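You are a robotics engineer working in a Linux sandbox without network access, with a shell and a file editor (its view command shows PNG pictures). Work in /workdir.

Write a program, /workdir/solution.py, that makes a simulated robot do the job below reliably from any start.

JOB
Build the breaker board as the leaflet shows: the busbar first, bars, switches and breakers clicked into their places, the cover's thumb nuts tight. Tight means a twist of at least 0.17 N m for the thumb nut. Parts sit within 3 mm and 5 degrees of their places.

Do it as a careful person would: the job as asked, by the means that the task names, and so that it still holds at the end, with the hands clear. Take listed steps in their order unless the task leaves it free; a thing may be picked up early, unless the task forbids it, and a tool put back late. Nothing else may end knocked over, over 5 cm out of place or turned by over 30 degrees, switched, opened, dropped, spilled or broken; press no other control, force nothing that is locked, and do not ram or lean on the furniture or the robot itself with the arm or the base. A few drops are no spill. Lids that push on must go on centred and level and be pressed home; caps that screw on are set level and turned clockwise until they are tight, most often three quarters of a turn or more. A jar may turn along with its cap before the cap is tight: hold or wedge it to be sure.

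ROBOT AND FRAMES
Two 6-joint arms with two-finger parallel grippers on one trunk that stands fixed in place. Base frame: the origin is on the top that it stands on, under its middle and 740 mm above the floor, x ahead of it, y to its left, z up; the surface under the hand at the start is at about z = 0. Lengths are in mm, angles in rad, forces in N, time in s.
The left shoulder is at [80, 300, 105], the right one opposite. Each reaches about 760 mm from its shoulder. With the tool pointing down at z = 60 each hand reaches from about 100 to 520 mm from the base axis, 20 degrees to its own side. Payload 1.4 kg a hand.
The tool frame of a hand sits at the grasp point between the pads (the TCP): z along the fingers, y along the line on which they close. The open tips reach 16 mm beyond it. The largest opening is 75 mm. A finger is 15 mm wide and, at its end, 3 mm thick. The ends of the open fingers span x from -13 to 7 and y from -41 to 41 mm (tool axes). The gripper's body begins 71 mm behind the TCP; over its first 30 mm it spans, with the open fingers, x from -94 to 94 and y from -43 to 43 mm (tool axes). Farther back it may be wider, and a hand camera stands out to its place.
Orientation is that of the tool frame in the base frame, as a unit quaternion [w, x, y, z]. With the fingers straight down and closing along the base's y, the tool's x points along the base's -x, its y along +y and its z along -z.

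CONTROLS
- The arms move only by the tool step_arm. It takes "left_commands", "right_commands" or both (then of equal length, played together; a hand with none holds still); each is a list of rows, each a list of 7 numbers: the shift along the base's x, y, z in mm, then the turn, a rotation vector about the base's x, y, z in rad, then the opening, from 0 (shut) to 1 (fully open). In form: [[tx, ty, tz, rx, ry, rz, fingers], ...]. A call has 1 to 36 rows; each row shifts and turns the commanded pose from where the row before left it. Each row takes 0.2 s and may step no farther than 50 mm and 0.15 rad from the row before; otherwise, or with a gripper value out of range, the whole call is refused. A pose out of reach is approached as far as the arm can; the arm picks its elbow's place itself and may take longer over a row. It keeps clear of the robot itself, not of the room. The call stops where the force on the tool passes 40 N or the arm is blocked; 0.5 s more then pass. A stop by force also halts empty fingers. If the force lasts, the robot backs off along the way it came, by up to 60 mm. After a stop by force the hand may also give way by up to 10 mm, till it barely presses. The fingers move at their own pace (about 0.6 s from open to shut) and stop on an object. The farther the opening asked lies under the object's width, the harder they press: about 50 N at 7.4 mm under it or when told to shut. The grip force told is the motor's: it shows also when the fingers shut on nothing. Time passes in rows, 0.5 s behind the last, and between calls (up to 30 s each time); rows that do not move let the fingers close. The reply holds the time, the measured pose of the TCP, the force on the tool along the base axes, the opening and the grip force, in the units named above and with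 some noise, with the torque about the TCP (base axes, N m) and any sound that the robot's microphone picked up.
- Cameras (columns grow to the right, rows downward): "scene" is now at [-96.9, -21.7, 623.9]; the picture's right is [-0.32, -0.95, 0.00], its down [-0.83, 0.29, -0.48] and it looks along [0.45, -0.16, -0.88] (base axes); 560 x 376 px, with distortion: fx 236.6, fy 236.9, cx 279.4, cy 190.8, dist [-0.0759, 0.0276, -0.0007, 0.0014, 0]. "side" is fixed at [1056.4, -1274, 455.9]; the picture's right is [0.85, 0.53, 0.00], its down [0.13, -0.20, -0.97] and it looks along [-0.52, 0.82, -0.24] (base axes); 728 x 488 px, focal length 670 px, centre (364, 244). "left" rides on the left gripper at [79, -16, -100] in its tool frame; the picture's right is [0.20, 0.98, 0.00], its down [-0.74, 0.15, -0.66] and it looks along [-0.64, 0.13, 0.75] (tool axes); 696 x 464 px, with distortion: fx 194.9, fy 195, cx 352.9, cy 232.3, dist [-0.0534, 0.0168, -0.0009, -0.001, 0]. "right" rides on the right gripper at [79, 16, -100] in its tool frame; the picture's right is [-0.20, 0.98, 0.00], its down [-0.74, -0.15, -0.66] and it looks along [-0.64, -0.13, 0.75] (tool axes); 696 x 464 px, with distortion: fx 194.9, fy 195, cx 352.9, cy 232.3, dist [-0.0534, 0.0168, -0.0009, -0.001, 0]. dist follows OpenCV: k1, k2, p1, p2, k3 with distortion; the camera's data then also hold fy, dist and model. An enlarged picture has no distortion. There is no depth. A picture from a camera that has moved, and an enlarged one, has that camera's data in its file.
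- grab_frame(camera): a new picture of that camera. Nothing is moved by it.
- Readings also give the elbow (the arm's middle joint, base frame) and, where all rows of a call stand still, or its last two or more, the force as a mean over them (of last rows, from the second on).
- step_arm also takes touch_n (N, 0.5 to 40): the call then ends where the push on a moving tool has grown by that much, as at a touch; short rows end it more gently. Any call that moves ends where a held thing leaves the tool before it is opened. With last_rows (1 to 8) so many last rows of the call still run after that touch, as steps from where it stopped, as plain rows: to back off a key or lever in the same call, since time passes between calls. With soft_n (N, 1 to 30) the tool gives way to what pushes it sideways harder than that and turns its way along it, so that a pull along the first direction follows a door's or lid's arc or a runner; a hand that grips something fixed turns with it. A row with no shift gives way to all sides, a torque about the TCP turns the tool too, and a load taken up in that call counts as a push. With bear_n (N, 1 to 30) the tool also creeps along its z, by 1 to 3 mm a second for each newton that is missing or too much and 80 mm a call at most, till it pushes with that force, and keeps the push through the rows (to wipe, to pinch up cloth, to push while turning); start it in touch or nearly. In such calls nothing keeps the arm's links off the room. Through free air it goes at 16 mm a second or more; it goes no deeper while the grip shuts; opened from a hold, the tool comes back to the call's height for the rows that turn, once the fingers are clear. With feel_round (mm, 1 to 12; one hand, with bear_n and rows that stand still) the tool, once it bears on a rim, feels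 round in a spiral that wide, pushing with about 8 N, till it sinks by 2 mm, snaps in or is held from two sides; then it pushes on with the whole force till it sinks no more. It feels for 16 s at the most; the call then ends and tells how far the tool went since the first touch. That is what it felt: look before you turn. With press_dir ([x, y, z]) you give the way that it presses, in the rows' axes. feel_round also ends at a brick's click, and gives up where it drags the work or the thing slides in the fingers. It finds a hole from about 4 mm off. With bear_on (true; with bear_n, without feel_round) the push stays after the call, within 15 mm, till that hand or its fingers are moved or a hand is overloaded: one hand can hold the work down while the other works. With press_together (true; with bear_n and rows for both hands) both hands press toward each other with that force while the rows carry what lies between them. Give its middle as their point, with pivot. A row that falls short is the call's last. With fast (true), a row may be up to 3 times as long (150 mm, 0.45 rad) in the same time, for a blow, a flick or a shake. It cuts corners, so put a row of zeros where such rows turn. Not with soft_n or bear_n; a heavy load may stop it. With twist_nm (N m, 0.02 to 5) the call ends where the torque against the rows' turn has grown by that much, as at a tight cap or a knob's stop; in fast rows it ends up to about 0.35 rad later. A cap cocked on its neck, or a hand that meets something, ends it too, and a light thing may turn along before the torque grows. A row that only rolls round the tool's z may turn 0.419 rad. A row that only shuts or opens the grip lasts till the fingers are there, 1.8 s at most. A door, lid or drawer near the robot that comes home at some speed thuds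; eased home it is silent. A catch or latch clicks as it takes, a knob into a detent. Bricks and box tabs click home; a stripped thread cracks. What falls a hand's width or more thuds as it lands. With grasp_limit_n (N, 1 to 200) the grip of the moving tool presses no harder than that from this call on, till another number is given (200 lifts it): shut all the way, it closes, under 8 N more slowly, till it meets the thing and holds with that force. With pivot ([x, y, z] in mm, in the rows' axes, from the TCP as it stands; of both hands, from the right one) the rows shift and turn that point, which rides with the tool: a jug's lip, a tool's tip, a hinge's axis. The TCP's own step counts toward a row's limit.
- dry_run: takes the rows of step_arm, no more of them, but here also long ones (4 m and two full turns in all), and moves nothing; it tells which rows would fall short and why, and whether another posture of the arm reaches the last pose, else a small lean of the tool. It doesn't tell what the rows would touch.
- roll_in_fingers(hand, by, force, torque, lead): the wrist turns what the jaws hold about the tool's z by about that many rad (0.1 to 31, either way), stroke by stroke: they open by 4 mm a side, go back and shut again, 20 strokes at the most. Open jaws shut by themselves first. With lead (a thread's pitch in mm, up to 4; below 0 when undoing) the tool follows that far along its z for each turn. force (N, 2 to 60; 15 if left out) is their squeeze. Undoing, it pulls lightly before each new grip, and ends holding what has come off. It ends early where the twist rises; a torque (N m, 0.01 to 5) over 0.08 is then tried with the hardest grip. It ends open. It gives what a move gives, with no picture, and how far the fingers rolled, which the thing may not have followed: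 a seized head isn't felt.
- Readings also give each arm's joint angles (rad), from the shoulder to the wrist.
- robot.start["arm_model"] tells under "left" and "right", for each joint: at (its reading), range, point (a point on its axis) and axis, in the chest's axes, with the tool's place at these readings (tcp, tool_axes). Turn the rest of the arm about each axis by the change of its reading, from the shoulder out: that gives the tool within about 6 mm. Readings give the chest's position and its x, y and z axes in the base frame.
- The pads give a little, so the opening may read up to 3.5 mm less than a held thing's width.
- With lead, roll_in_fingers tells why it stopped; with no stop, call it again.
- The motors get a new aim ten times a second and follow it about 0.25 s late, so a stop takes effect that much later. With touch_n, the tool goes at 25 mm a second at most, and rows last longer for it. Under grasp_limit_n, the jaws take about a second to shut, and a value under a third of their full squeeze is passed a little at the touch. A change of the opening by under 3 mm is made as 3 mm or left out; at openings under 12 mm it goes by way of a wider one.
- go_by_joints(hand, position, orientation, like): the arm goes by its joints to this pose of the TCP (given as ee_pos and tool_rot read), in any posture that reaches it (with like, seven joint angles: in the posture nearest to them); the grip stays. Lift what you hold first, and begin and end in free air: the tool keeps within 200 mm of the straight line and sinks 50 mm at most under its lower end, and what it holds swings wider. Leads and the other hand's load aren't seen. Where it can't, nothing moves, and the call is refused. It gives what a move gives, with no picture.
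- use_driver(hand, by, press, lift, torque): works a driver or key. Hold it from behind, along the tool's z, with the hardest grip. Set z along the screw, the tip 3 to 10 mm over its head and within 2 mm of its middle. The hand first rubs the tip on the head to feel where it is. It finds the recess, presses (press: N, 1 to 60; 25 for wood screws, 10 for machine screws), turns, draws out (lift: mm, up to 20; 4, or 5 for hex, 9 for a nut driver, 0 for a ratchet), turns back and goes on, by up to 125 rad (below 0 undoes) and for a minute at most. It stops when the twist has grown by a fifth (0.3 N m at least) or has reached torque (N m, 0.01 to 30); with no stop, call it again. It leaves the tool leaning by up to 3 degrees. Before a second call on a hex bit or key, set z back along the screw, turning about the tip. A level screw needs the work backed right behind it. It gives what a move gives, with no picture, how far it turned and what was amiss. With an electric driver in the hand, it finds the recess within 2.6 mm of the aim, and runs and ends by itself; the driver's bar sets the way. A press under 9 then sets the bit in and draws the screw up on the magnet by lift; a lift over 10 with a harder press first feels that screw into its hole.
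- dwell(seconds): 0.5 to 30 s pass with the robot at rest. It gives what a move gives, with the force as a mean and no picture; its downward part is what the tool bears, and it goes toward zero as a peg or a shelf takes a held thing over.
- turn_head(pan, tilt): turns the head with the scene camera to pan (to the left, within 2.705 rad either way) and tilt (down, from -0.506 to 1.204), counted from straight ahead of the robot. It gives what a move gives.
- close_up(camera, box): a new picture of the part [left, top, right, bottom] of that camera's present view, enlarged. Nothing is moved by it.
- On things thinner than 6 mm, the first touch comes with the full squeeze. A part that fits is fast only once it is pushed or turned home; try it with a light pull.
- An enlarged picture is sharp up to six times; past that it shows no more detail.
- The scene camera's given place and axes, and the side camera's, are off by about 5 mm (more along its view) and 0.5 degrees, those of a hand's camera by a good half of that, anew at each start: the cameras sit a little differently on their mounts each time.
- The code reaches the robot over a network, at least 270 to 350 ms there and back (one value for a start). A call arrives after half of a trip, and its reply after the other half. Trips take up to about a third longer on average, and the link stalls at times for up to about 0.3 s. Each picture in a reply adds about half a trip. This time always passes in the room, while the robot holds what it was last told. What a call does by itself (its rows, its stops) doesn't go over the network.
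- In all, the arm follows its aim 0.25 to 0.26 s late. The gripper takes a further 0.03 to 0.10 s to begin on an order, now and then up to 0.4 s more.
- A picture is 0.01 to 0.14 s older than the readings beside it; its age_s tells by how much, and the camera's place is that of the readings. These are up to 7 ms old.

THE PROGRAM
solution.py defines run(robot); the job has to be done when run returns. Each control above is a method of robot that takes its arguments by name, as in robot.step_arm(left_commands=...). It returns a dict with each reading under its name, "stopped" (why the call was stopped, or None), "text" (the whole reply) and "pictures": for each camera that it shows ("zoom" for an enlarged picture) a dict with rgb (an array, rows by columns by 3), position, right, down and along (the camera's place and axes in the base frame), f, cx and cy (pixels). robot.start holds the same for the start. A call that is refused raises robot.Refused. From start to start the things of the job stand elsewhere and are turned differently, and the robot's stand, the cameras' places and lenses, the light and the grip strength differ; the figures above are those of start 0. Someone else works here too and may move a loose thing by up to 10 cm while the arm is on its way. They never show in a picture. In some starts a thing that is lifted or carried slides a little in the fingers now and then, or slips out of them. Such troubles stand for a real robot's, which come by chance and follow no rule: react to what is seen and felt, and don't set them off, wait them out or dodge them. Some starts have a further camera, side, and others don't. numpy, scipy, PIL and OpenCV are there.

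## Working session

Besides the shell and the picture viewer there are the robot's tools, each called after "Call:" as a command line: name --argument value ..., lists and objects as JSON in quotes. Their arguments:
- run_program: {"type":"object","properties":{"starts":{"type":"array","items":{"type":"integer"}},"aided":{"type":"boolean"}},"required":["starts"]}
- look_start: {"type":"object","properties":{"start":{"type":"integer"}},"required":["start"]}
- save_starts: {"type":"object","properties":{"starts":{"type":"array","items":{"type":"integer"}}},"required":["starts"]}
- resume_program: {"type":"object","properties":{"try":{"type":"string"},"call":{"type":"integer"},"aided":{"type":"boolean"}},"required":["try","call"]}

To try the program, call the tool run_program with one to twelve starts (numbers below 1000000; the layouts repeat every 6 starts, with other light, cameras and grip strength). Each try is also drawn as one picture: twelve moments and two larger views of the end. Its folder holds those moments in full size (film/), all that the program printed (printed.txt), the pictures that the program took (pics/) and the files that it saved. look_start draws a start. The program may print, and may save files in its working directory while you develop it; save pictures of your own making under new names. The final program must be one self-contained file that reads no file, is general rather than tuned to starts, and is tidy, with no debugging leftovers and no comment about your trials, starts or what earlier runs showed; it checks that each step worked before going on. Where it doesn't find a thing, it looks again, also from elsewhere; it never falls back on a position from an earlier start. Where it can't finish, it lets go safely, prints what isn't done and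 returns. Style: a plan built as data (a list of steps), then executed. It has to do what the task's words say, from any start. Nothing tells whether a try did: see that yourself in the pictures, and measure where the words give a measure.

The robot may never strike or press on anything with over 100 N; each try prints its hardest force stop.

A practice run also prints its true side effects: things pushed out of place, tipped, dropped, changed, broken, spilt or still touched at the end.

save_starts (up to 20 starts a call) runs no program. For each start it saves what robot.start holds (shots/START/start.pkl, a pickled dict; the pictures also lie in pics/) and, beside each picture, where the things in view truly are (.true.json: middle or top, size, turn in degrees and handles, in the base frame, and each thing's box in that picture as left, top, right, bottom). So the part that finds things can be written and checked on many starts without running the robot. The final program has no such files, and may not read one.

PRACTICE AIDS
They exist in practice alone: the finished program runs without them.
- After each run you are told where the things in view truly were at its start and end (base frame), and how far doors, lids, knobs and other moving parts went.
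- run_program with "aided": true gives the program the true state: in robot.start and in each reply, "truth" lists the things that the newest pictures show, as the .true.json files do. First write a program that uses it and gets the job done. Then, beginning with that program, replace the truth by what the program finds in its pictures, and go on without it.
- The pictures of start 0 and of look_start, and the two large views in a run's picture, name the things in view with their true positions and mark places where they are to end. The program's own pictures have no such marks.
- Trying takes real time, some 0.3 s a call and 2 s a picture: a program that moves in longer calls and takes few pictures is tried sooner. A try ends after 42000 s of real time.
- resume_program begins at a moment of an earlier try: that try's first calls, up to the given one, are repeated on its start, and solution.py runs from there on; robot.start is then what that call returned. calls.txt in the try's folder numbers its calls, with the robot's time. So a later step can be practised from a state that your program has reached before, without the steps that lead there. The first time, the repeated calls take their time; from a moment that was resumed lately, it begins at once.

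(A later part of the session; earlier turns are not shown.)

Call:
run_program --starts '[132,133,134,135,136,137]' --aided true

```text
start 132: the program ran to its end; ended at 2039 s after 1018 calls; force stops 0; side effects: none; picture: runs/061_start132/film.png
truly, at the start (base frame, mm): comb busbar middle [437.0, -408.0, 10.0], turned -21.0 degrees; breaker board cover middle [661.0, -305.0, 41.0], turned -43.0 degrees; blue neutral bar middle [491.0, -336.0, 10.0], turned -57.0 degrees; green earth bar middle [594.0, -419.0, 10.0], turned -34.0 degrees; black main switch middle [326.0, 147.0, 37.0], turned -11.0 degrees; orange safety switch middle [213.0, -238.0, 37.0], turned -66.0 degrees; red breaker middle [219.0, -54.0, 37.0], turned -54.0 degrees; yellow breaker middle [360.0, 1.0, 37.0], turned -58.0 degrees; yellow breaker middle [123.0, 44.0, 37.0], turned -71.0 degrees; blue breaker middle [126.0, -107.0, 37.0], turned -72.0 degrees; blue breaker middle [220.0, 194.0, 37.0], turned -43.0 degrees; green breaker middle [335.0, 50.0, 37.0], turned -49.0 degrees; thumb nut middle [300.0, -280.0, 9.0], turned -62.0 degrees; thumb nut middle [367.0, -284.0, 9.0], turned -48.0 degrees; torch middle [297.0, 410.0, 22.0], turned -25.0 degrees; leaflet middle [639.0, 34.0, 133.0], turned -44.0 degrees
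truly, at the end (base frame, mm): comb busbar middle [384.0, -182.0, 14.0], turned -45.0 degrees; breaker board cover middle [661.0, -305.0, 41.0], turned -43.0 degrees; blue neutral bar middle [421.0, -76.0, 28.0], turned -45.0 degrees; green earth bar middle [489.0, -144.0, 28.0], turned -45.0 degrees; black main switch middle [359.0, -105.0, 62.0], turned -45.0 degrees; orange safety switch middle [385.0, -130.0, 62.0], turned -45.0 degrees; red breaker middle [404.0, -149.0, 62.0], turned -45.0 degrees; yellow breaker middle [264.0, -214.0, 37.0], turned -95.0 degrees; yellow breaker middle [416.0, -162.0, 62.0], turned -45.0 degrees; blue breaker middle [126.0, -107.0, 37.0], turned -72.0 degrees; blue breaker middle [220.0, 194.0, 37.0], turned -43.0 degrees; green breaker middle [318.0, 51.0, 9.0], turned -126.0 degrees; thumb nut middle [300.0, -280.0, 9.0], turned -62.0 degrees; thumb nut middle [367.0, -284.0, 9.0], turned -48.0 degrees; torch middle [297.0, 410.0, 22.0], turned -25.0 degrees; leaflet middle [639.0, 34.0, 133.0], turned -44.0 degrees
[297] TROUBLE practice: let go
Setback: practice: let go.
[448] TROUBLE practice: let go
Setback: practice: let go.
[609] TROUBLE practice: let go
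Setback: practice: let go.
[692] TROUBLE the yellow breaker is not where it was
Setback: the yellow breaker is not where it was.
[876] TROUBLE the yellow breaker is not where it was
Setback: the yellow breaker is not where it was.
[911] TROUBLE the fingers do not get round the green breaker
Setback: the fingers do not get round the green breaker.
[915] TROUBLE the arm was stopped on its way
Setback: the arm was stopped on its way.
[942] TROUBLE there is no free way
Setback: there is no free way.
[964] TROUBLE there is no free way
Setback: there is no free way.
[1014] TROUBLE the yellow breaker is not where it was
Setback: the yellow breaker is not where it was.
why the yellow breaker is not where it was
calls 1018 pics 470 sim 2038s real 4379s cpu 1974s built 7

start 133: the program ran to its end; ended at 3114 s after 1653 calls; force stops 0; side effects: none; picture: runs/061_start133/film.png
truly, at the start (base frame, mm): comb busbar middle [339.0, -476.0, 10.0], turned -59.0 degrees; breaker board cover middle [636.0, -340.0, 41.0], turned -42.0 degrees; blue neutral bar middle [468.0, -399.0, 10.0], turned -45.0 degrees; green earth bar middle [534.0, -513.0, 10.0], turned -39.0 degrees; black main switch middle [251.0, 72.0, 37.0], turned -30.0 degrees; orange safety switch middle [128.0, -158.0, 37.0], turned -37.0 degrees; red breaker middle [36.0, -86.0, 37.0], turned -53.0 degrees; yellow breaker middle [200.0, -57.0, 37.0], turned -27.0 degrees; yellow breaker middle [59.0, 113.0, 37.0], turned -73.0 degrees; blue breaker middle [240.0, -100.0, 37.0], turned -28.0 degrees; blue breaker middle [111.0, -2.0, 37.0], turned -29.0 degrees; green breaker middle [184.0, 124.0, 37.0], turned -67.0 degrees; thumb nut middle [266.0, -270.0, 9.0], turned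 -37.0 degrees; thumb nut middle [320.0, -323.0, 9.0], turned -39.0 degrees; torch middle [262.0, 375.0, 22.0], turned -25.0 degrees; leaflet middle [648.0, -26.0, 133.0], turned -46.0 degrees
truly, at the end (base frame, mm): comb busbar middle [349.0, -217.0, 14.0], turned -45.0 degrees; breaker board cover middle [375.0, -190.0, 55.0], turned -45.0 degrees; blue neutral bar middle [386.0, -112.0, 28.0], turned -45.0 degrees; green earth bar middle [454.0, -180.0, 28.0], turned -45.0 degrees; black main switch middle [324.0, -140.0, 62.0], turned -45.0 degrees; orange safety switch middle [349.0, -165.0, 62.0], turned -45.0 degrees; red breaker middle [368.0, -185.0, 62.0], turned -45.0 degrees; yellow breaker middle [381.0, -197.0, 62.0], turned -45.0 degrees; yellow breaker middle [394.0, -210.0, 62.0], turned -45.0 degrees; blue breaker middle [419.0, -235.0, 62.0], turned -45.0 degrees; blue breaker middle [407.0, -223.0, 62.0], turned -45.0 degrees; green breaker middle [432.0, -248.0, 62.0], turned -45.0 degrees; thumb nut middle [491.0, -219.0, 86.0], turned -164.0 degrees; thumb nut middle [259.0, -163.0, 86.0], turned -158.0 degrees; torch middle [262.0, 375.0, 22.0], turned -25.0 degrees; leaflet middle [648.0, -26.0, 133.0], turned -46.0 degrees
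[179] TROUBLE practice: let go
Setback: practice: let go.
[316] TROUBLE a part has slipped out of the fingers
Setback: a part has slipped out of the fingers.
[404] TROUBLE practice: let go
Setback: practice: let go.
[605] TROUBLE practice: let go
Setback: practice: let go.
[796] TROUBLE practice: let go
Setback: practice: let go.
[988] TROUBLE practice: let go
Setback: practice: let go.
[1057] TROUBLE a part has slipped out of the fingers
Setback: a part has slipped out of the fingers.
[1205] TROUBLE practice: let go
Setback: practice: let go.
[1233] TROUBLE a part has slipped out of the fingers
Setback: a part has slipped out of the fingers.
A nut is tight at 0.38 N m.
A nut is tight at 0.36 N m.
why None
calls 1653 pics 646 sim 3114s real 3686s cpu 580s built 14

start 134: the program ran to its end; ended at 2356 s after 1127 calls; force stops 1, the hardest at 40 N; side effects: sb blue5 was dropped, not set down; sb red2 was dropped, not set down; sb yellow4 was dropped, not set down; sb safety1 was dropped, not set down; picture: runs/061_start134/film.png
truly, at the start (base frame, mm): comb busbar middle [376.0, -443.0, 10.0], turned -40.0 degrees; breaker board cover middle [665.0, -325.0, 41.0], turned -51.0 degrees; blue neutral bar middle [430.0, -337.0, 10.0], turned -37.0 degrees; green earth bar middle [556.0, -447.0, 10.0], turned -52.0 degrees; black main switch middle [261.0, 43.0, 37.0], turned -41.0 degrees; orange safety switch middle [213.0, -216.0, 37.0], turned -62.0 degrees; red breaker middle [110.0, 21.0, 37.0], turned -65.0 degrees; yellow breaker middle [375.0, 37.0, 37.0], turned -46.0 degrees; yellow breaker middle [58.0, 90.0, 37.0], turned -66.0 degrees; blue breaker middle [153.0, -20.0, 37.0], turned -31.0 degrees; blue breaker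 middle [278.0, 195.0, 37.0], turned -63.0 degrees; green breaker middle [354.0, 105.0, 37.0], turned -45.0 degrees; thumb nut middle [288.0, -248.0, 9.0], turned -64.0 degrees; thumb nut middle [353.0, -311.0, 9.0], turned -60.0 degrees; torch middle [297.0, 410.0, 22.0], turned -25.0 degrees; leaflet middle [638.0, 48.0, 133.0], turned -46.0 degrees
truly, at the end (base frame, mm): comb busbar middle [384.0, -181.0, 14.0], turned -45.0 degrees; breaker board cover middle [665.0, -325.0, 41.0], turned -51.0 degrees; blue neutral bar middle [421.0, -76.0, 28.0], turned -45.0 degrees; green earth bar middle [489.0, -144.0, 28.0], turned -45.0 degrees; black main switch middle [359.0, -105.0, 62.0], turned -45.0 degrees; orange safety switch middle [385.0, -130.0, 62.0], turned -45.0 degrees; red breaker middle [404.0, -149.0, 62.0], turned -45.0 degrees; yellow breaker middle [416.0, -162.0, 62.0], turned -45.0 degrees; yellow breaker middle [429.0, -175.0, 62.0], turned -45.0 degrees; blue breaker middle [175.0, 107.0, 36.0], turned -106.0 degrees; blue breaker middle [442.0, -187.0, 62.0], turned -45.0 degrees; green breaker middle [194.0, -61.0, 37.0], turned 45.0 degrees; thumb nut middle [315.0, -268.0, 9.0], turned -56.0 degrees; thumb nut middle [353.0, -311.0, 9.0], turned -60.0 degrees; torch middle [297.0, 410.0, 22.0], turned -25.0 degrees; leaflet middle [638.0, 48.0, 133.0], turned -46.0 degrees
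[244] TROUBLE practice: let go
Setback: practice: let go.
[350] TROUBLE practice: let go
Setback: practice: let go.
[583] TROUBLE practice: let go
Setback: practice: let go.
[657] TROUBLE the yellow breaker is not where it was
Setback: the yellow breaker is not where it was.
[739] TROUBLE practice: let go
Setback: practice: let go.
[879] TROUBLE practice: let go
Setback: practice: let go.
[917] TROUBLE the arm was stopped on its way
Setback: the arm was stopped on its way.
[922] TROUBLE something is in the way under the green breaker
Setback: something is in the way under the green breaker.
[961] TROUBLE the blue breaker cannot be grasped
Setback: the blue breaker cannot be grasped.
[1042] TROUBLE no blue breaker is in sight
Setback: no blue breaker is in sight.
[1124] TROUBLE no blue breaker is in sight
Setback: no blue breaker is in sight.
why no blue breaker is in sight
calls 1127 pics 549 sim 2356s real 4763s cpu 2152s built 9

start 135: the program ran to its end; ended at 2272 s after 1125 calls; force stops 0; side effects: none; picture: runs/061_start135/film.png
truly, at the start (base frame, mm): comb busbar middle [418.0, -408.0, 10.0], turned -59.0 degrees; breaker board cover middle [700.0, -302.0, 41.0], turned -52.0 degrees; blue neutral bar middle [506.0, -327.0, 10.0], turned -72.0 degrees; green earth bar middle [575.0, -491.0, 10.0], turned -14.0 degrees; black main switch middle [353.0, 155.0, 37.0], turned -73.0 degrees; orange safety switch middle [176.0, -94.0, 37.0], turned -67.0 degrees; red breaker middle [133.0, 23.0, 37.0], turned -64.0 degrees; yellow breaker middle [402.0, 74.0, 37.0], turned -40.0 degrees; yellow breaker middle [84.0, -78.0, 37.0], turned -41.0 degrees; blue breaker middle [240.0, 24.0, 37.0], turned -28.0 degrees; blue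 breaker middle [120.0, 130.0, 37.0], turned -67.0 degrees; green breaker middle [202.0, 101.0, 37.0], turned -59.0 degrees; thumb nut middle [259.0, -195.0, 9.0], turned -23.0 degrees; thumb nut middle [280.0, -247.0, 9.0], turned -27.0 degrees; torch middle [297.0, 410.0, 22.0], turned -25.0 degrees; leaflet middle [656.0, 61.0, 133.0], turned -46.0 degrees
truly, at the end (base frame, mm): comb busbar middle [384.0, -181.0, 14.0], turned -45.0 degrees; breaker board cover middle [700.0, -302.0, 41.0], turned -52.0 degrees; blue neutral bar middle [421.0, -76.0, 28.0], turned -45.0 degrees; green earth bar middle [489.0, -144.0, 28.0], turned -45.0 degrees; black main switch middle [359.0, -105.0, 62.0], turned -45.0 degrees; orange safety switch middle [385.0, -130.0, 62.0], turned -45.0 degrees; red breaker middle [404.0, -149.0, 62.0], turned -45.0 degrees; yellow breaker middle [429.0, -175.0, 62.0], turned -45.0 degrees; yellow breaker middle [416.0, -162.0, 62.0], turned -45.0 degrees; blue breaker middle [455.0, -200.0, 62.0], turned -44.0 degrees; blue breaker middle [442.0, -187.0, 62.0], turned -45.0 degrees; green breaker middle [440.0, 269.0, 9.0], turned 162.0 degrees; thumb nut middle [259.0, -195.0, 9.0], turned -23.0 degrees; thumb nut middle [280.0, -247.0, 9.0], turned -27.0 degrees; torch middle [297.0, 410.0, 22.0], turned -25.0 degrees; leaflet middle [656.0, 61.0, 133.0], turned -46.0 degrees
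[560] TROUBLE practice: let go
Setback: practice: let go.
[735] TROUBLE the blue breaker is not where it was
Setback: the blue breaker is not where it was.
[832] TROUBLE practice: let go
Setback: practice: let go.
[1005] TROUBLE practice: let go
Setback: practice: let go.
[1031] TROUBLE the fingers do not get round the green breaker
Setback: the fingers do not get round the green breaker.
[1056] TROUBLE the fingers do not get round the green breaker
Setback: the fingers do not get round the green breaker.
[1070] TROUBLE the green breaker cannot be grasped
Setback: the green breaker cannot be grasped.
[1095] TROUBLE the fingers do not get round the green breaker
Setback: the fingers do not get round the green breaker.
[1122] TROUBLE the fingers do not get round the green breaker
Setback: the fingers do not get round the green breaker.
why the fingers do not get round the green breaker
calls 1125 pics 522 sim 2272s real 3996s cpu 1459s built 10

start 136: the program ran to its end; ended at 3399 s after 1762 calls; force stops 0; side effects: none; picture: runs/061_start136/film.png
truly, at the start (base frame, mm): comb busbar middle [410.0, -455.0, 10.0], turned -76.0 degrees; breaker board cover middle [675.0, -326.0, 41.0], turned -45.0 degrees; blue neutral bar middle [496.0, -322.0, 10.0], turned -52.0 degrees; green earth bar middle [567.0, -396.0, 10.0], turned -73.0 degrees; black main switch middle [302.0, 95.0, 37.0], turned -63.0 degrees; orange safety switch middle [176.0, -131.0, 37.0], turned -34.0 degrees; red breaker middle [117.0, 18.0, 37.0], turned -65.0 degrees; yellow breaker middle [347.0, 23.0, 37.0], turned -73.0 degrees; yellow breaker middle [67.0, 110.0, 37.0], turned -11.0 degrees; blue breaker middle [97.0, -111.0, 37.0], turned -46.0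 degrees; blue breaker middle [166.0, -4.0, 37.0], turned -43.0 degrees; green breaker middle [213.0, 140.0, 37.0], turned -41.0 degrees; thumb nut middle [275.0, -78.0, 9.0], turned -57.0 degrees; thumb nut middle [297.0, -233.0, 9.0], turned -47.0 degrees; torch middle [297.0, 410.0, 22.0], turned -25.0 degrees; leaflet middle [700.0, -44.0, 133.0], turned -47.0 degrees
truly, at the end (base frame, mm): comb busbar middle [384.0, -181.0, 14.0], turned -45.0 degrees; breaker board cover middle [411.0, -155.0, 55.0], turned -45.0 degrees; blue neutral bar middle [421.0, -76.0, 28.0], turned -45.0 degrees; green earth bar middle [489.0, -144.0, 28.0], turned -45.0 degrees; black main switch middle [359.0, -105.0, 62.0], turned -45.0 degrees; orange safety switch middle [385.0, -130.0, 62.0], turned -45.0 degrees; red breaker middle [404.0, -149.0, 62.0], turned -45.0 degrees; yellow breaker middle [416.0, -162.0, 62.0], turned -45.0 degrees; yellow breaker middle [429.0, -175.0, 62.0], turned -45.0 degrees; blue breaker middle [442.0, -187.0, 62.0], turned -45.0 degrees; blue breaker middle [455.0, -200.0, 62.0], turned -45.0 degrees; green breaker middle [467.0, -213.0, 62.0], turned -45.0 degrees; thumb nut middle [526.0, -184.0, 86.0], turned -9.0 degrees; thumb nut middle [294.0, -127.0, 86.0], turned -17.0 degrees; torch middle [297.0, 410.0, 22.0], turned -25.0 degrees
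[220] TROUBLE a part has slipped out of the fingers
Setback: a part has slipped out of the fingers.
[237] TROUBLE the black main switch is not where it was
Setback: the black main switch is not where it was.
[366] TROUBLE practice: let go
Setback: practice: let go.
[618] TROUBLE practice: let go
Setback: practice: let go.
[765] TROUBLE practice: let go
Setback: practice: let go.
[850] TROUBLE the yellow breaker is not where it was
Setback: the yellow breaker is not where it was.
[899] TROUBLE the yellow breaker cannot be grasped
Setback: the yellow breaker cannot be grasped.
[979] TROUBLE practice: let go
Setback: practice: let go.
[1203] TROUBLE practice: let go
Setback: practice: let go.
A nut is tight at 0.34 N m.
[1601] TROUBLE practice: let go
Setback: practice: let go.
A nut is tight at 0.34 N m.
why None
calls 1762 pics 693 sim 3398s real 4205s cpu 722s built 14

start 137: the program ran to its end; ended at 2236 s after 1242 calls; force stops 0; side effects: none; picture: runs/061_start137/film.png
truly, at the start (base frame, mm): comb busbar middle [472.0, -414.0, 10.0], turned -22.0 degrees; breaker board cover middle [673.0, -363.0, 41.0], turned -47.0 degrees; blue neutral bar middle [502.0, -354.0, 10.0], turned -45.0 degrees; green earth bar middle [596.0, -449.0, 10.0], turned -49.0 degrees; black main switch middle [388.0, 103.0, 37.0], turned -14.0 degrees; orange safety switch middle [193.0, -221.0, 37.0], turned -75.0 degrees; red breaker middle [133.0, 12.0, 37.0], turned -58.0 degrees; yellow breaker middle [257.0, -43.0, 37.0], turned -45.0 degrees; yellow breaker middle [49.0, 95.0, 37.0], turned -30.0 degrees; blue breaker middle [189.0, -6.0, 37.0], turned -47.0 degrees; blue breaker middle [135.0, 103.0, 37.0], turned -60.0 degrees; green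 breaker middle [243.0, 146.0, 37.0], turned -74.0 degrees; thumb nut middle [302.0, -237.0, 9.0], turned -45.0 degrees; thumb nut middle [323.0, -296.0, 9.0], turned -54.0 degrees; torch middle [297.0, 410.0, 22.0], turned -25.0 degrees; leaflet middle [739.0, -100.0, 133.0], turned -49.0 degrees
truly, at the end (base frame, mm): comb busbar middle [384.0, -182.0, 14.0], turned -45.0 degrees; breaker board cover middle [410.0, -155.0, 55.0], turned -45.0 degrees; blue neutral bar middle [421.0, -76.0, 28.0], turned -45.0 degrees; green earth bar middle [489.0, -144.0, 28.0], turned -45.0 degrees; black main switch middle [359.0, -105.0, 62.0], turned -45.0 degrees; orange safety switch middle [385.0, -130.0, 62.0], turned -45.0 degrees; red breaker middle [404.0, -149.0, 62.0], turned -45.0 degrees; yellow breaker middle [416.0, -162.0, 62.0], turned -45.0 degrees; yellow breaker middle [429.0, -175.0, 62.0], turned -45.0 degrees; blue breaker middle [442.0, -187.0, 62.0], turned -45.0 degrees; blue breaker middle [455.0, -200.0, 62.0], turned -45.0 degrees; green breaker middle [467.0, -213.0, 62.0], turned -45.0 degrees; thumb nut middle [526.0, -184.0, 86.0], turned -103.0 degrees; thumb nut middle [294.0, -127.0, 86.0], turned -37.0 degrees; torch middle [297.0, 410.0, 22.0], turned -25.0 degrees
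[80] TROUBLE the blue neutral bar is not where it was
Setback: the blue neutral bar is not where it was.
[358] TROUBLE practice: let go
Setback: practice: let go.
[840] TROUBLE the cover does not sit well in the fingers
Setback: the cover does not sit well in the fingers.
[1015] TROUBLE practice: let go
Setback: practice: let go.
A nut is tight at 0.36 N m.
A nut is tight at 0.34 N m.
why None
calls 1242 pics 451 sim 2236s real 2518s cpu 281s built 14
```

```bash
cd /workdir && ls && cat lg && wc -l src/*.py && ls tries 2>/dev/null | tail -20
```

```text
__pycache__
bench.py
board.pkl
board2.pkl
board3.pkl
cal.pkl
dev.py
dump.py
exp
found12.pkl
found13.pkl
found14.pkl
found15.pkl
found16.pkl
found17.pkl
fr.npy
fr.py
fr2.py
kin_test.py
l1.py
lg
mk
models_dev.py
mont.py
n1.py
n2.py
n3.py
n4.py
n5.py
nutlook.py
o1.txt
o2.txt
orbit.pkl
pics
runs
s1.py
shots
show.py
solution.py
solution_046.py
solution_final.py
solution_v2.py
src
src_bak1
src_bak10
src_bak2
src_bak3
src_bak4
src_bak5
src_bak6
src_bak7
src_bak8
src_bak9
src_old
start0
stats.py
sub.py
t.py
t10.py
t11.py
t12.py
t13.py
t2.py
t3.py
t4.py
t5.py
t6.py
t7.py
t8.py
t9.py
test_fall.py
test_fall2.py
test_find.py
test_find2.py
test_moved.py
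test_plan.py
#!/usr/bin/env python3
# lg run start from to [pattern to drop]
import sys,re,glob
f=glob.glob(f'/workdir/runs/{sys.argv[1]}_start{sys.argv[2]}/log.txt')[0]; a,b=int(sys.argv[3]),int(sys.argv[4]); drop=sys.argv[5] if len(sys.argv)>5 else 'truth|find'
n=0
for l in open(f):
    m=re.match(r'\[(\d+)\]',l); n=int(m[1]) if m else n
    if a<=n<=b and not re.search(drop,l): print(re.sub(r'\[ ','[',re.sub(r'\s+',' ',l))[:170])
   140 src/a_geom.py
   163 src/b_shape.py
   113 src/c_models.py
   146 src/cc_kinds.py
   253 src/d_view.py
   150 src/dd_find.py
   285 src/e_arm.py
   247 src/f_world.py
   293 src/g_plan.py
   330 src/h_hand.py
   165 src/i_job.py
  2285 total
```

```bash
cd /workdir && cat src/i_job.py src/h_hand.py
```

```text
# ---------------------------------------------------------------- the job

Step = collections.namedtuple('Step', 'part place rise aside gates fasten force')

# place: on the board. rise, aside: where the part comes from. gates: heights over the place where it gets tight.
# force: how hard it is pressed down at the most, in N.
PLAN = [
    Step('busbar', (0, -36.4, 4), 40, 0, (10,), lay, 25),
    Step('blue neutral bar', (-48, 64, 18), 30, 0, (5.5,), click, 45),
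    Step('green earth bar', (48, 64, 18), 30, 0, (5.5,), click, 45),
    Step('black main switch', (-72, 0, 25.5), 32, 5, (4.7,), click, 45),
    Step('orange safety switch', (-36, 0, 25.5), 32, 6, (4.7,), click, 45),
    Step('red breaker', (-9, 0, 25.5), 32, 6, (4.7,), click, 45),
    Step('yellow breaker', (9, 0, 25.5), 32, 6, (4.7,), click, 45),
    Step('yellow breaker', (27, 0, 25.5), 32, 6, (4.7,), click, 45),
    Step('blue breaker', (45, 0, 25.5), 32, 6, (4.7,), click, 45),
    Step('blue breaker', (63, 0, 25.5), 32, 6, (4.7,), click, 45),
    Step('green breaker', (81, 0, 25.5), 32, 4, (16.2, 4.7), click, 45),
    Step('cover', (0, 0, 12.2), 100, 0, (18.5, 13.4, 9.8), lay, 10),
    Step('thumb nut', (-102, -62, 76.5), 30, 0, (11.5,), screw, 10),
    Step('thumb nut', (102, 62, 76.5), 30, 0, (11.5,), screw, 10),
]
ATTEMPTS = 12
FAILURES = (Trouble, ValueError, RuntimeError, cv2.error)   # the libraries raise these on a picture of no use


def choose(world, step):
    """The part to take next and its move: into its place if that goes well, else to a handier spot."""
    things = [t for t in world.loose if t.kind.name == step.part]
    if not things:
        raise Trouble(f'no {step.part} is in sight')
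    approach = world.board.T[:3, :3] @ (2 * step.aside, 0, step.rise)
    options = fittings(world, things[0], world.board.T @ shift(*step.place), approach)
    if not options:
        raise Trouble(f'the place of the {step.part} cannot be reached')
    for thing in things:
        if thing.on_board:
            start = min((thing.T @ twin for twin in thing.kind.twins), key=lambda T: np.abs(T - options[0].end).sum())
            return options[0]._replace(start=start), thing, True
    moves = [(direct_move(world, t, options), t, True) for t in things]
    moves = [m for m in moves if m[0]]
    if not any(move.cost < options[0].cost + 5 or thing.shifted for move, thing, _ in moves):
        shifts = [(shifting_move(world, t, options[:1]), t, False) for t in things]
        moves += [(move._replace(cost=move.cost + 2), thing, False) for move, thing, _ in shifts if move]
    if moves:
        return min(moves, key=lambda m: m[0].cost)
    move, neighbour = clearing_move(world, things[0])
    if move is None:
        world.mishaps.clear()
        world.blanks.append(things[0].T)
        raise Trouble(f'the {step.part} cannot be grasped')
    return move, neighbour, False


def move_part(world, step):
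    """Takes the step's part into its place, or to a spot from where that can be done."""
    move, thing, direct = choose(world, step)
    log('MOVE', thing.kind.name, thing.T[:2, 3], describe(move), 'direct' if direct else move.end[:2, 3])  #DBG
    arm, in_place = move.arm, thing.on_board
    world.mishaps.append((arm.side, move.start @ move.grasp.T))
    if not take(world, thing, move):
        return
    if not in_place:
        lift(world, arm)
    world.mishaps[-1] = (arm.side, move.end @ move.grasp.T)
    if direct:
        if not in_place:
            bring(world, arm, step, move.end)
        install(world, arm, step, move.end)
        check_seat(world, arm, thing, move.end)
        world.build_in(thing, step.place, thing.kind.name.endswith(('switch', 'breaker')))
    else:
        thing.shifted = True
        put_down(world, arm, move.end)
    world.mishaps.pop()


def carry_out(world, step):
    checkpoint(step)  #DBG
    for _ in range(10):
        if (step.part, step.place) not in world.built:
            move_part(world, step)
    if (step.part, step.place) not in world.built:
        raise Trouble(f'the {step.part} cannot be brought within reach')
    if step.fasten is click:
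        press_home(world)


def withdraw(world):
    """Leaves both hands empty and clear of everything."""
    for arm in world.arms:
        if np.abs(arm.q - arm.home).max() > 0.1:
            if not arm.held:
                arm.squeeze(max(arm.grip, arm.opening + TIGHT_PLAY))
            if arm.tool()[2, 3] < 200:
                arm.rise(25)
        if arm.held:
            move = setting_down(world, arm.held, [Option(0.0, arm, arm.grasp, None, None)])
            if move is None:
                raise Trouble(f'there is no room to put the {arm.held.kind.name} down')
            put_down(world, arm, move.end)
        park(world, arm)


def release(world):
    """The last resort: lowers what a hand still holds till it rests on something, and lets go."""
    for arm in world.arms:
        if arm.held:
            arm.slide(moved(arm.tool(), -(height_of(arm.held.shape, arm.held.T) + 5) * UP), touch_n=8)
            let_go(arm, JAW_PLAY)


def persist(world, action, *details):
    """Tries an action till it works, starting afresh each time; returns why it doesn't, or None."""
    for attempt in range(ATTEMPTS):
        try:
            if attempt:
                withdraw(world)
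                look_round(world)
            return action(world, *details)
        except (*FAILURES, world.robot.Refused) as trouble:
            log('TROUBLE', trouble)  #DBG
            print(f'Setback: {trouble}.')
            reason = trouble
    return reason


def prepare(world):
    """Measures the hands' cameras, finds everything, and has a hand learn from the board how its readings err."""
    if world.elbow_room is None:
        for arm in world.arms:
            world.find_mount(arm)
            park(world, arm)
        look_round(world)
    if not world.board:
        raise Trouble('the board is not in sight')
    tool = world.board.T @ Grasp((0, 0, 110), 0, 0, 6, 0, 0).T
    arm = world.handiest(tool)
    go(world, arm, tool)
    sight_board(world, arm, arm.snap())


def execute(world, plan):
    """Does the steps in their order; returns why it stopped short, or None."""
    reason = persist(world, prepare)
    for step in plan:
        reason = reason or persist(world, carry_out, step)
    return reason


def run(robot):
    world = World(robot, [step.part for step in PLAN])
    reason = execute(world, PLAN)
    if persist(world, withdraw):
        try:
            release(world)
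            withdraw(world)
        except (*FAILURES, robot.Refused) as trouble:
            print(f'The hands are not clear, since {trouble}.')
    if reason:
        print(f'Not done, since {reason}:', ', '.join(step.part for step in PLAN[len(world.built):]))
    else:
        print('The board is built.')


# ---------------------------------------------------------------- taking things and putting them down

def park(world, arm):
    if np.abs(arm.q - arm.home).max() > 0.1:
        travel(world, arm, arm.home)


def go(world, arm, tool):
    """Brings one hand to a pose, with the other one out of its way."""
    for other in world.arms:
        if other is not arm:
            park(world, other)
    travel(world, arm, arm.angles(tool))


def look_round(world):
    """Finds everything anew. For what the head doesn't find, the hands look where it cannot see."""
    world.survey()
    table = world.open_table(5, 8) + 8 * UP
    hidden = table[~in_sight(table, world.head, world.bodies())]
    for _ in range(4):
        if not world.board or not world.missing():
            return
        arm, tool, seen = lookout(world, hidden if len(hidden) > 5 else table)
        go(world, arm, tool)
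        view = panorama(world.robot, arm.side, arm.tool() @ arm.mount)
        view.even_out(table[in_sight(table, view.T[:3, 3], world.hiding())])
        world.find_loose(view)
        hidden = hidden[~seen] if len(hidden) > 5 else table[~seen]


def sight_neighbours(world, arm, view, point, *leave_out):
    for other in world.loose:
        if other not in leave_out and other.shape.distance(apply(inv(other.T), [point]))[0] < 70:
            world.sight(arm, [view], other)


def inspect(world, arm, thing):
    views = arm.snap(*thing.regions(12))
    if thing.on_board:
        sight_board(world, arm, views)
    elif thing.kind.facets:
        thing.T = way_it_lies(views[-1], thing.kind, thing.T, world.hiding(thing))
    if not world.sight(arm, views, thing):
        thing.on_board = False
        world.blanks.append(thing.T)
        raise Trouble(f'the {thing.kind.name} is not where it was')
    return views


def take(world, thing, option):
    """Grasps a thing; tells whether it did, for from near by it may turn out to need another grasp."""
    arm, grasp = option.arm, option.grasp
    thing.T = option.start
    world.handled.add(thing.kind.name)
    tool = lambda back: thing.T @ grasp.T @ shift(0, 0, -back)
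    arm.grip = min(FULL_OPENING, grasp.width + (TIGHT_PLAY if thing.on_board else JAW_PLAY))
    go(world, arm, tool(APPROACH) if arm.room(tool(APPROACH)) > 0.01 else arm.lifted(tool(0), 25))
    views = inspect(world, arm, thing)
    one_way = thing.kind.folds == 1 and thing.upright()
    if one_way and way_round(views[0], thing.shape, thing.T, world.hiding(thing)) < -0.15:
        thing.T = thing.T @ turn(0, 0, math.pi)
        return False
    if thing.T[:3, 2] @ option.start[:3, 2] < 0.98 or min(arm.room(tool(back)) for back in (0, 28)) < -0.025:
        return False
    sight_neighbours(world, arm, views[0], apply(tool(0), (0, 0, FINGERTIP)), thing)
    arm.slide(tool(28))
    arm.settle(tool(28), tolerance(tool(28), tool(28), (5, 2.5, 6), 3), 4)
    inspect(world, arm, thing)
    arm.slide(tool(0), 6)
    there = arm.settle(tool(0), tolerance(tool(0), tool(0), (1.5, 1, 1.2), (1.5, 2, 1.5)))
    log('  at grasp', d6(tool(0), arm.tool()), arm.force)  #DBG
    if not there:
        raise Trouble(f'the fingers do not get round the {thing.kind.name}')
    arm.squeeze(0)
    if not -3.5 < arm.opening - grasp.width < 3:
        raise Trouble(f'the fingers missed the {thing.kind.name}')
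    arm.hold(thing, grasp)
    thing.on_board = False
    return True


def lift(world, arm):
    thing = arm.held
    arm.rise(25)
    guesses = [thing.T @ turn(arm.grasp.lean, 0, 0)] if arm.grasp.lean else ()
    if not world.sight_held(arm, arm.snap(*thing.regions(8)), 1.5, guesses):
        raise Trouble(f'the {thing.kind.name} does not sit well in the fingers')
    log('  in hand', d6(inv(arm.grasp.T), thing.in_hand), arm.opening)  #DBG
    if height_of(thing.shape, thing.T) < 8 and np.linalg.norm((thing.in_hand @ arm.grasp.T)[:3, 3]) > 14:
        let_go(arm, JAW_PLAY)
        raise Trouble(f'the {thing.kind.name} has not come up with the fingers')


def let_go(arm, play):
    """Opens the fingers by so much and draws them off the thing."""
    arm.held = None
    arm.squeeze(arm.opening + play)
    back = arm.tool() @ shift(0, 0, -25)
    arm.slide(back if arm.room(back, arm.q) > 0.02 else arm.lifted(arm.tool(), 25, arm.q), 8)


def put_down(world, arm, place):
    thing = arm.held
    tool = lambda height: moved(place, height * UP) @ inv(thing.in_hand)
    try:
        go(world, arm, arm.lifted(tool(0), 28))
    except Trouble:
        world.shun(place[:3, 3])
        raise
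    views = arm.snap(*thing.regions(8))
    world.sight_held(arm, views, 1.5)
    sight_neighbours(world, arm, views[0], place[:3, 3], thing)
    arm.slide(tool(6), 6)
    arm.settle(tool(6), tolerance(tool(6), place, 5, 2.5), 4)
    arm.dip(height_of(thing.shape, thing.T) + 3, 2.5)
    log('  put down', d6(place, thing.T), arm.force)  #DBG
    if height_of(thing.shape, thing.T) > 9:
        world.shun(place[:3, 3])
        raise Trouble(f'something is in the way under the {thing.kind.name}')
    thing.rest_at(thing.kind.levelled(thing.T), 3, 2)
    arm.relax()
    let_go(arm, JAW_PLAY)
    inspect(world, arm, thing)
    thing.rest_at(thing.kind.levelled(thing.T), 4, 1.5)


# ---------------------------------------------------------------- putting parts into their places

TRIAL_OFFSETS = [(0, 0), (0, 0), (0, 0.9), (0, -0.9), (0.9, 0), (-0.9, 0),
                 (1.1, 1.1), (-1.1, -1.1), (1.1, -1.1), (-1.1, 1.1)]
NUT_TWIST = 0.32


def sight_board(world, arm, views):
    """Measures where the hand is, by the board and by the cover if that is on."""
    seen = [world.sight(arm, views[:1], thing) for thing in world.fixed if thing.kind.name == 'cover']
    if not any(seen + [world.sight(arm, views, world.board)]):
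        arm.spread += FIRST_SPREAD
        raise Trouble('the board is not seen from the hand')


def look(world, arm, slip=0.4):
    """Measures the board and the held part in the same pictures."""
    views = arm.snap(*arm.held.regions(14))
    sight_board(world, arm, views)
    if not (world.sight_held(arm, views, slip) or world.sight_held(arm, views, 4)):
        raise Trouble('the part is not seen in the fingers')


def height_over(seat, thing):
    """How far the higher end of a part is above its seat."""
    return apply(inv(seat) @ thing.T, [(a * thing.shape.high[0], 0, 0) for a in (-1, 1)])[:, 2].max()


def is_through(thing, seat, gate):
    depth = 3.5 if thing.shape.radius < 25 else min(1.5, gate / 8)
    return height_over(seat, thing) < gate - depth and np.linalg.norm(gap(seat, thing.T)[0][:2]) < 3.5


def back_out(arm, seat, gate):
    arm.slide(moved(arm.tool(), max(5, gate + 5 - height_over(seat, arm.held)) * UP), 6)


def lower_in(world, arm, seat, gates, offset):
    """Takes the held part down through each tight spot, lining it up just above; tells whether it got through."""
    thing = arm.held
    turns = (1.2, min(1.5, 50 / thing.shape.high[0]), min(0.5, 30 / thing.shape.high[0]))
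    turns = (2, 2, 20) if thing.kind.folds > 2 else turns
    for gate, bottom in zip(gates, [min(a - 3, b + 3) for a, b in zip(gates, gates[1:])] + [-2]):
        if is_through(thing, seat, gate):
            continue
        if height_over(seat, thing) < gate - 1:
            back_out(arm, seat, gate)
        entry = seat @ shift(*offset, gate)
        for again in (True, False):
            tool = entry @ inv(thing.in_hand)
            arm.line_up(tool, tolerance(tool, entry, (0.4, 0.4, 9), turns), 4 if gate == gates[0] else 2.5)
            log('  lined', d6(seat, thing.T))  #DBG
            if again:
                look(world, arm)
        arm.dip(height_over(seat, thing) - bottom)
        look(world, arm)
        log('  dipped', d6(seat, thing.T), arm.force)  #DBG
        if not is_through(thing, seat, gate):
            return False
    return True


def press(arm, most):
    """Pushes the held part down harder and harder, till a click is heard."""
    snaps = arm.heard['snap']
    for force in range(10, most + 1, 5):
        arm.press(force)
        log('  press', force, arm.force, arm.torque)  #DBG
        if arm.heard['snap'] > snaps or arm.stopped:
            break
    arm.relax()


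def lay(world, arm, seat, force, snaps):
    """Fastens a part that just lies in its place; tells whether it is seen to be all the way down."""
    press(arm, force)
    look(world, arm)
    log('  laid', d6(seat, arm.held.T), height_over(seat, arm.held))  #DBG
    return height_over(seat, arm.held) < min(5, arm.held.shape.high[2] / 6)


def click(world, arm, seat, force, snaps):
    """Fastens a part that has a catch; tells whether one more click than 'snaps' has been heard."""
    if arm.heard['snap'] == snaps:
        press(arm, force)
    else:
        arm.relax()
    return arm.heard['snap'] > snaps


def leave_on_board(arm, T):
    thing, arm.held = arm.held, None
    thing.T, thing.cov, thing.on_board = T, doubt(1.2, (0.5, 0.5, 0.5 if thing.kind.folds < 3 else 12)), True


def stroke(world, arm, nut, seat, tilt):
    """The joint angles along the longest clockwise turn of the hand round a nut."""
    out = -arm.inward(seat)
    frame = flat_pose(*seat[:2, 3], math.atan2(out[1], out[0]), seat[2, 3])
    hold, others = Grasp((0, 0, 7), NUT_WIDTH, 0, tilt, 0, 0).T, world.bodies(nut)
    halves = [], []
    for way, route in zip((1, -1), halves):
        for angle in np.arange(17) * 0.1 * way:
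            tool = frame @ turn(0, 0, angle) @ hold
            q = arm.angles(tool, route[-1] if route else None)
            if arm.chain.room(q) < 0.1 or nearness(palm_shape(arm.side), tool, others, 15) < 15:
                break
            route.append(q)
    return halves[0][:0:-1] + halves[1]


def screw(world, arm, seat, force, snaps):
    """Runs the nut down, stroke by stroke, with a grip so light that it slips before the thread can suffer."""
    nut = arm.held
    press(arm, force)
    strokes = [stroke(world, arm, nut, seat, tilt) for tilt in (0, 10, 20, 30)]
    route = next(s for s in strokes if len(s) >= max(map(len, strokes)) - 2)
    if len(route) < 5:
        raise Trouble('there is no room to turn the nut')
    leave_on_board(arm, seat @ shift(0, 0, 2))
    place, turned = lambda: int(np.argmin([np.abs(q - arm.q).max() for q in route])), 0.0
    while turned < 7 * math.tau:
        arm.squeeze(NUT_WIDTH + 18)
        arm.play(arm.lead(route[place()::-1]))
        arm.settle(arm.tool(route[0]), np.diag([0.5, 0.5, 0.5, 20, 20, 10]), 3)
        if np.linalg.norm(gap(arm.tool(), arm.tool(route[0]))[0]) > 8:
            raise Trouble('the hand is caught at the nut')
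        arm.squeeze(NUT_WIDTH - 3)
        log('  grip', arm.opening, arm.tool()[:3, 3] - seat[:3, 3])  #DBG
        if arm.opening < NUT_WIDTH - 2:
            raise Trouble('the nut is not on its stud')
        arm.play(arm.lead(route[1:]), free=False, twist_nm=0.25)
        turned += 0.1 * max(place(), 3)
        log('  turned', round(turned, 1), arm.force, np.round(100 * arm.torque), arm.tool()[:3, 3] - seat[:3, 3])  #DBG
        if (arm.stopped or arm.torque[2] > 0.2) and arm.twist(NUT_TWIST):
            print(f'A nut is tight at {arm.torque[2]:.2f} N m.')
            arm.relax()
            return True
    raise Trouble('the nut does not get tight')


def range_error(arm, seat, gate):
    """A small part's distance from the camera is unsure; resting on its gate shows how far off that puts it."""
    eye, part = apply(inv(seat), [(arm.tool() @ arm.mount)[:3, 3], arm.held.T[:3, 3]])
    return np.clip((part - eye)[:2] * (part[2] - gate) / (part - eye)[2], -2, 2)


def bring(world, arm, step, seat):
    over = lambda aside, height: seat @ shift(aside, 0, height) @ inv(arm.held.in_hand)
    go(world, arm, over(2 * step.aside, step.rise))
    look(world, arm, 1.5)
    arm.slide(over(step.aside, step.gates[0] + 7), 6)


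def install(world, arm, step, seat):
    thing = arm.held
    snaps, aim = arm.heard['snap'], vec(step.aside / 15, 0)
    for offset in TRIAL_OFFSETS:
        look(world, arm)
        if not lower_in(world, arm, seat, step.gates, aim + offset):
            if thing.shape.radius < 25:
                aim = range_error(arm, seat, step.gates[0])
        elif step.fasten(world, arm, seat, step.force, snaps):
            if arm.held:
                leave_on_board(arm, seat)
            let_go(arm, TIGHT_PLAY)
            return
        back_out(arm, seat, step.gates[-1])
    raise Trouble(f'the {thing.kind.name} does not go in')


def press_home(world):
    """If a catch has been heard to let go, presses on the clicked parts, the last first, till it has taken again."""
    clicked = [(KINDS[name].pushing, place) for name, place in world.built if KINDS[name].pushing]
    undone = lambda: len(clicked) - sum(arm.heard['snap'] - arm.heard['pop'] for arm in world.arms)
    for pushing, place in reversed(clicked):
        if undone() <= 0:
            break
        tool = world.board.T @ shift(*place) @ pushing.T
        arm = world.handiest(tool)
        arm.grip = pushing.width
        go(world, arm, arm.lifted(tool, 35))
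        sight_board(world, arm, arm.snap())
        arm.line_up(tool, tolerance(tool, tool, (1, 1.5, 9), 2), 6)
        arm.dip(9)
        log('  press home', place, d6(tool, arm.tool()))  #DBG
        press(arm, 45)
        arm.rise(35)
    world.arms[0].heard['snap'] += undone()


def check_seat(world, arm, thing, seat):
    views = arm.snap(*thing.regions(14))
    sight_board(world, arm, views)
    if not world.sight(arm, views, thing):
        raise Trouble(f'the {thing.kind.name} is not seen in its place')
    d, w = gap(seat, thing.T)
    w = w[:2] if thing.kind.folds > 2 else w
    log('  seated', thing.kind.name, d6(seat, thing.T))  #DBG
    if np.linalg.norm(d) > 3 or np.linalg.norm(w) > math.radians(5):
        raise Trouble(f'the {thing.kind.name} does not sit in its place')
```

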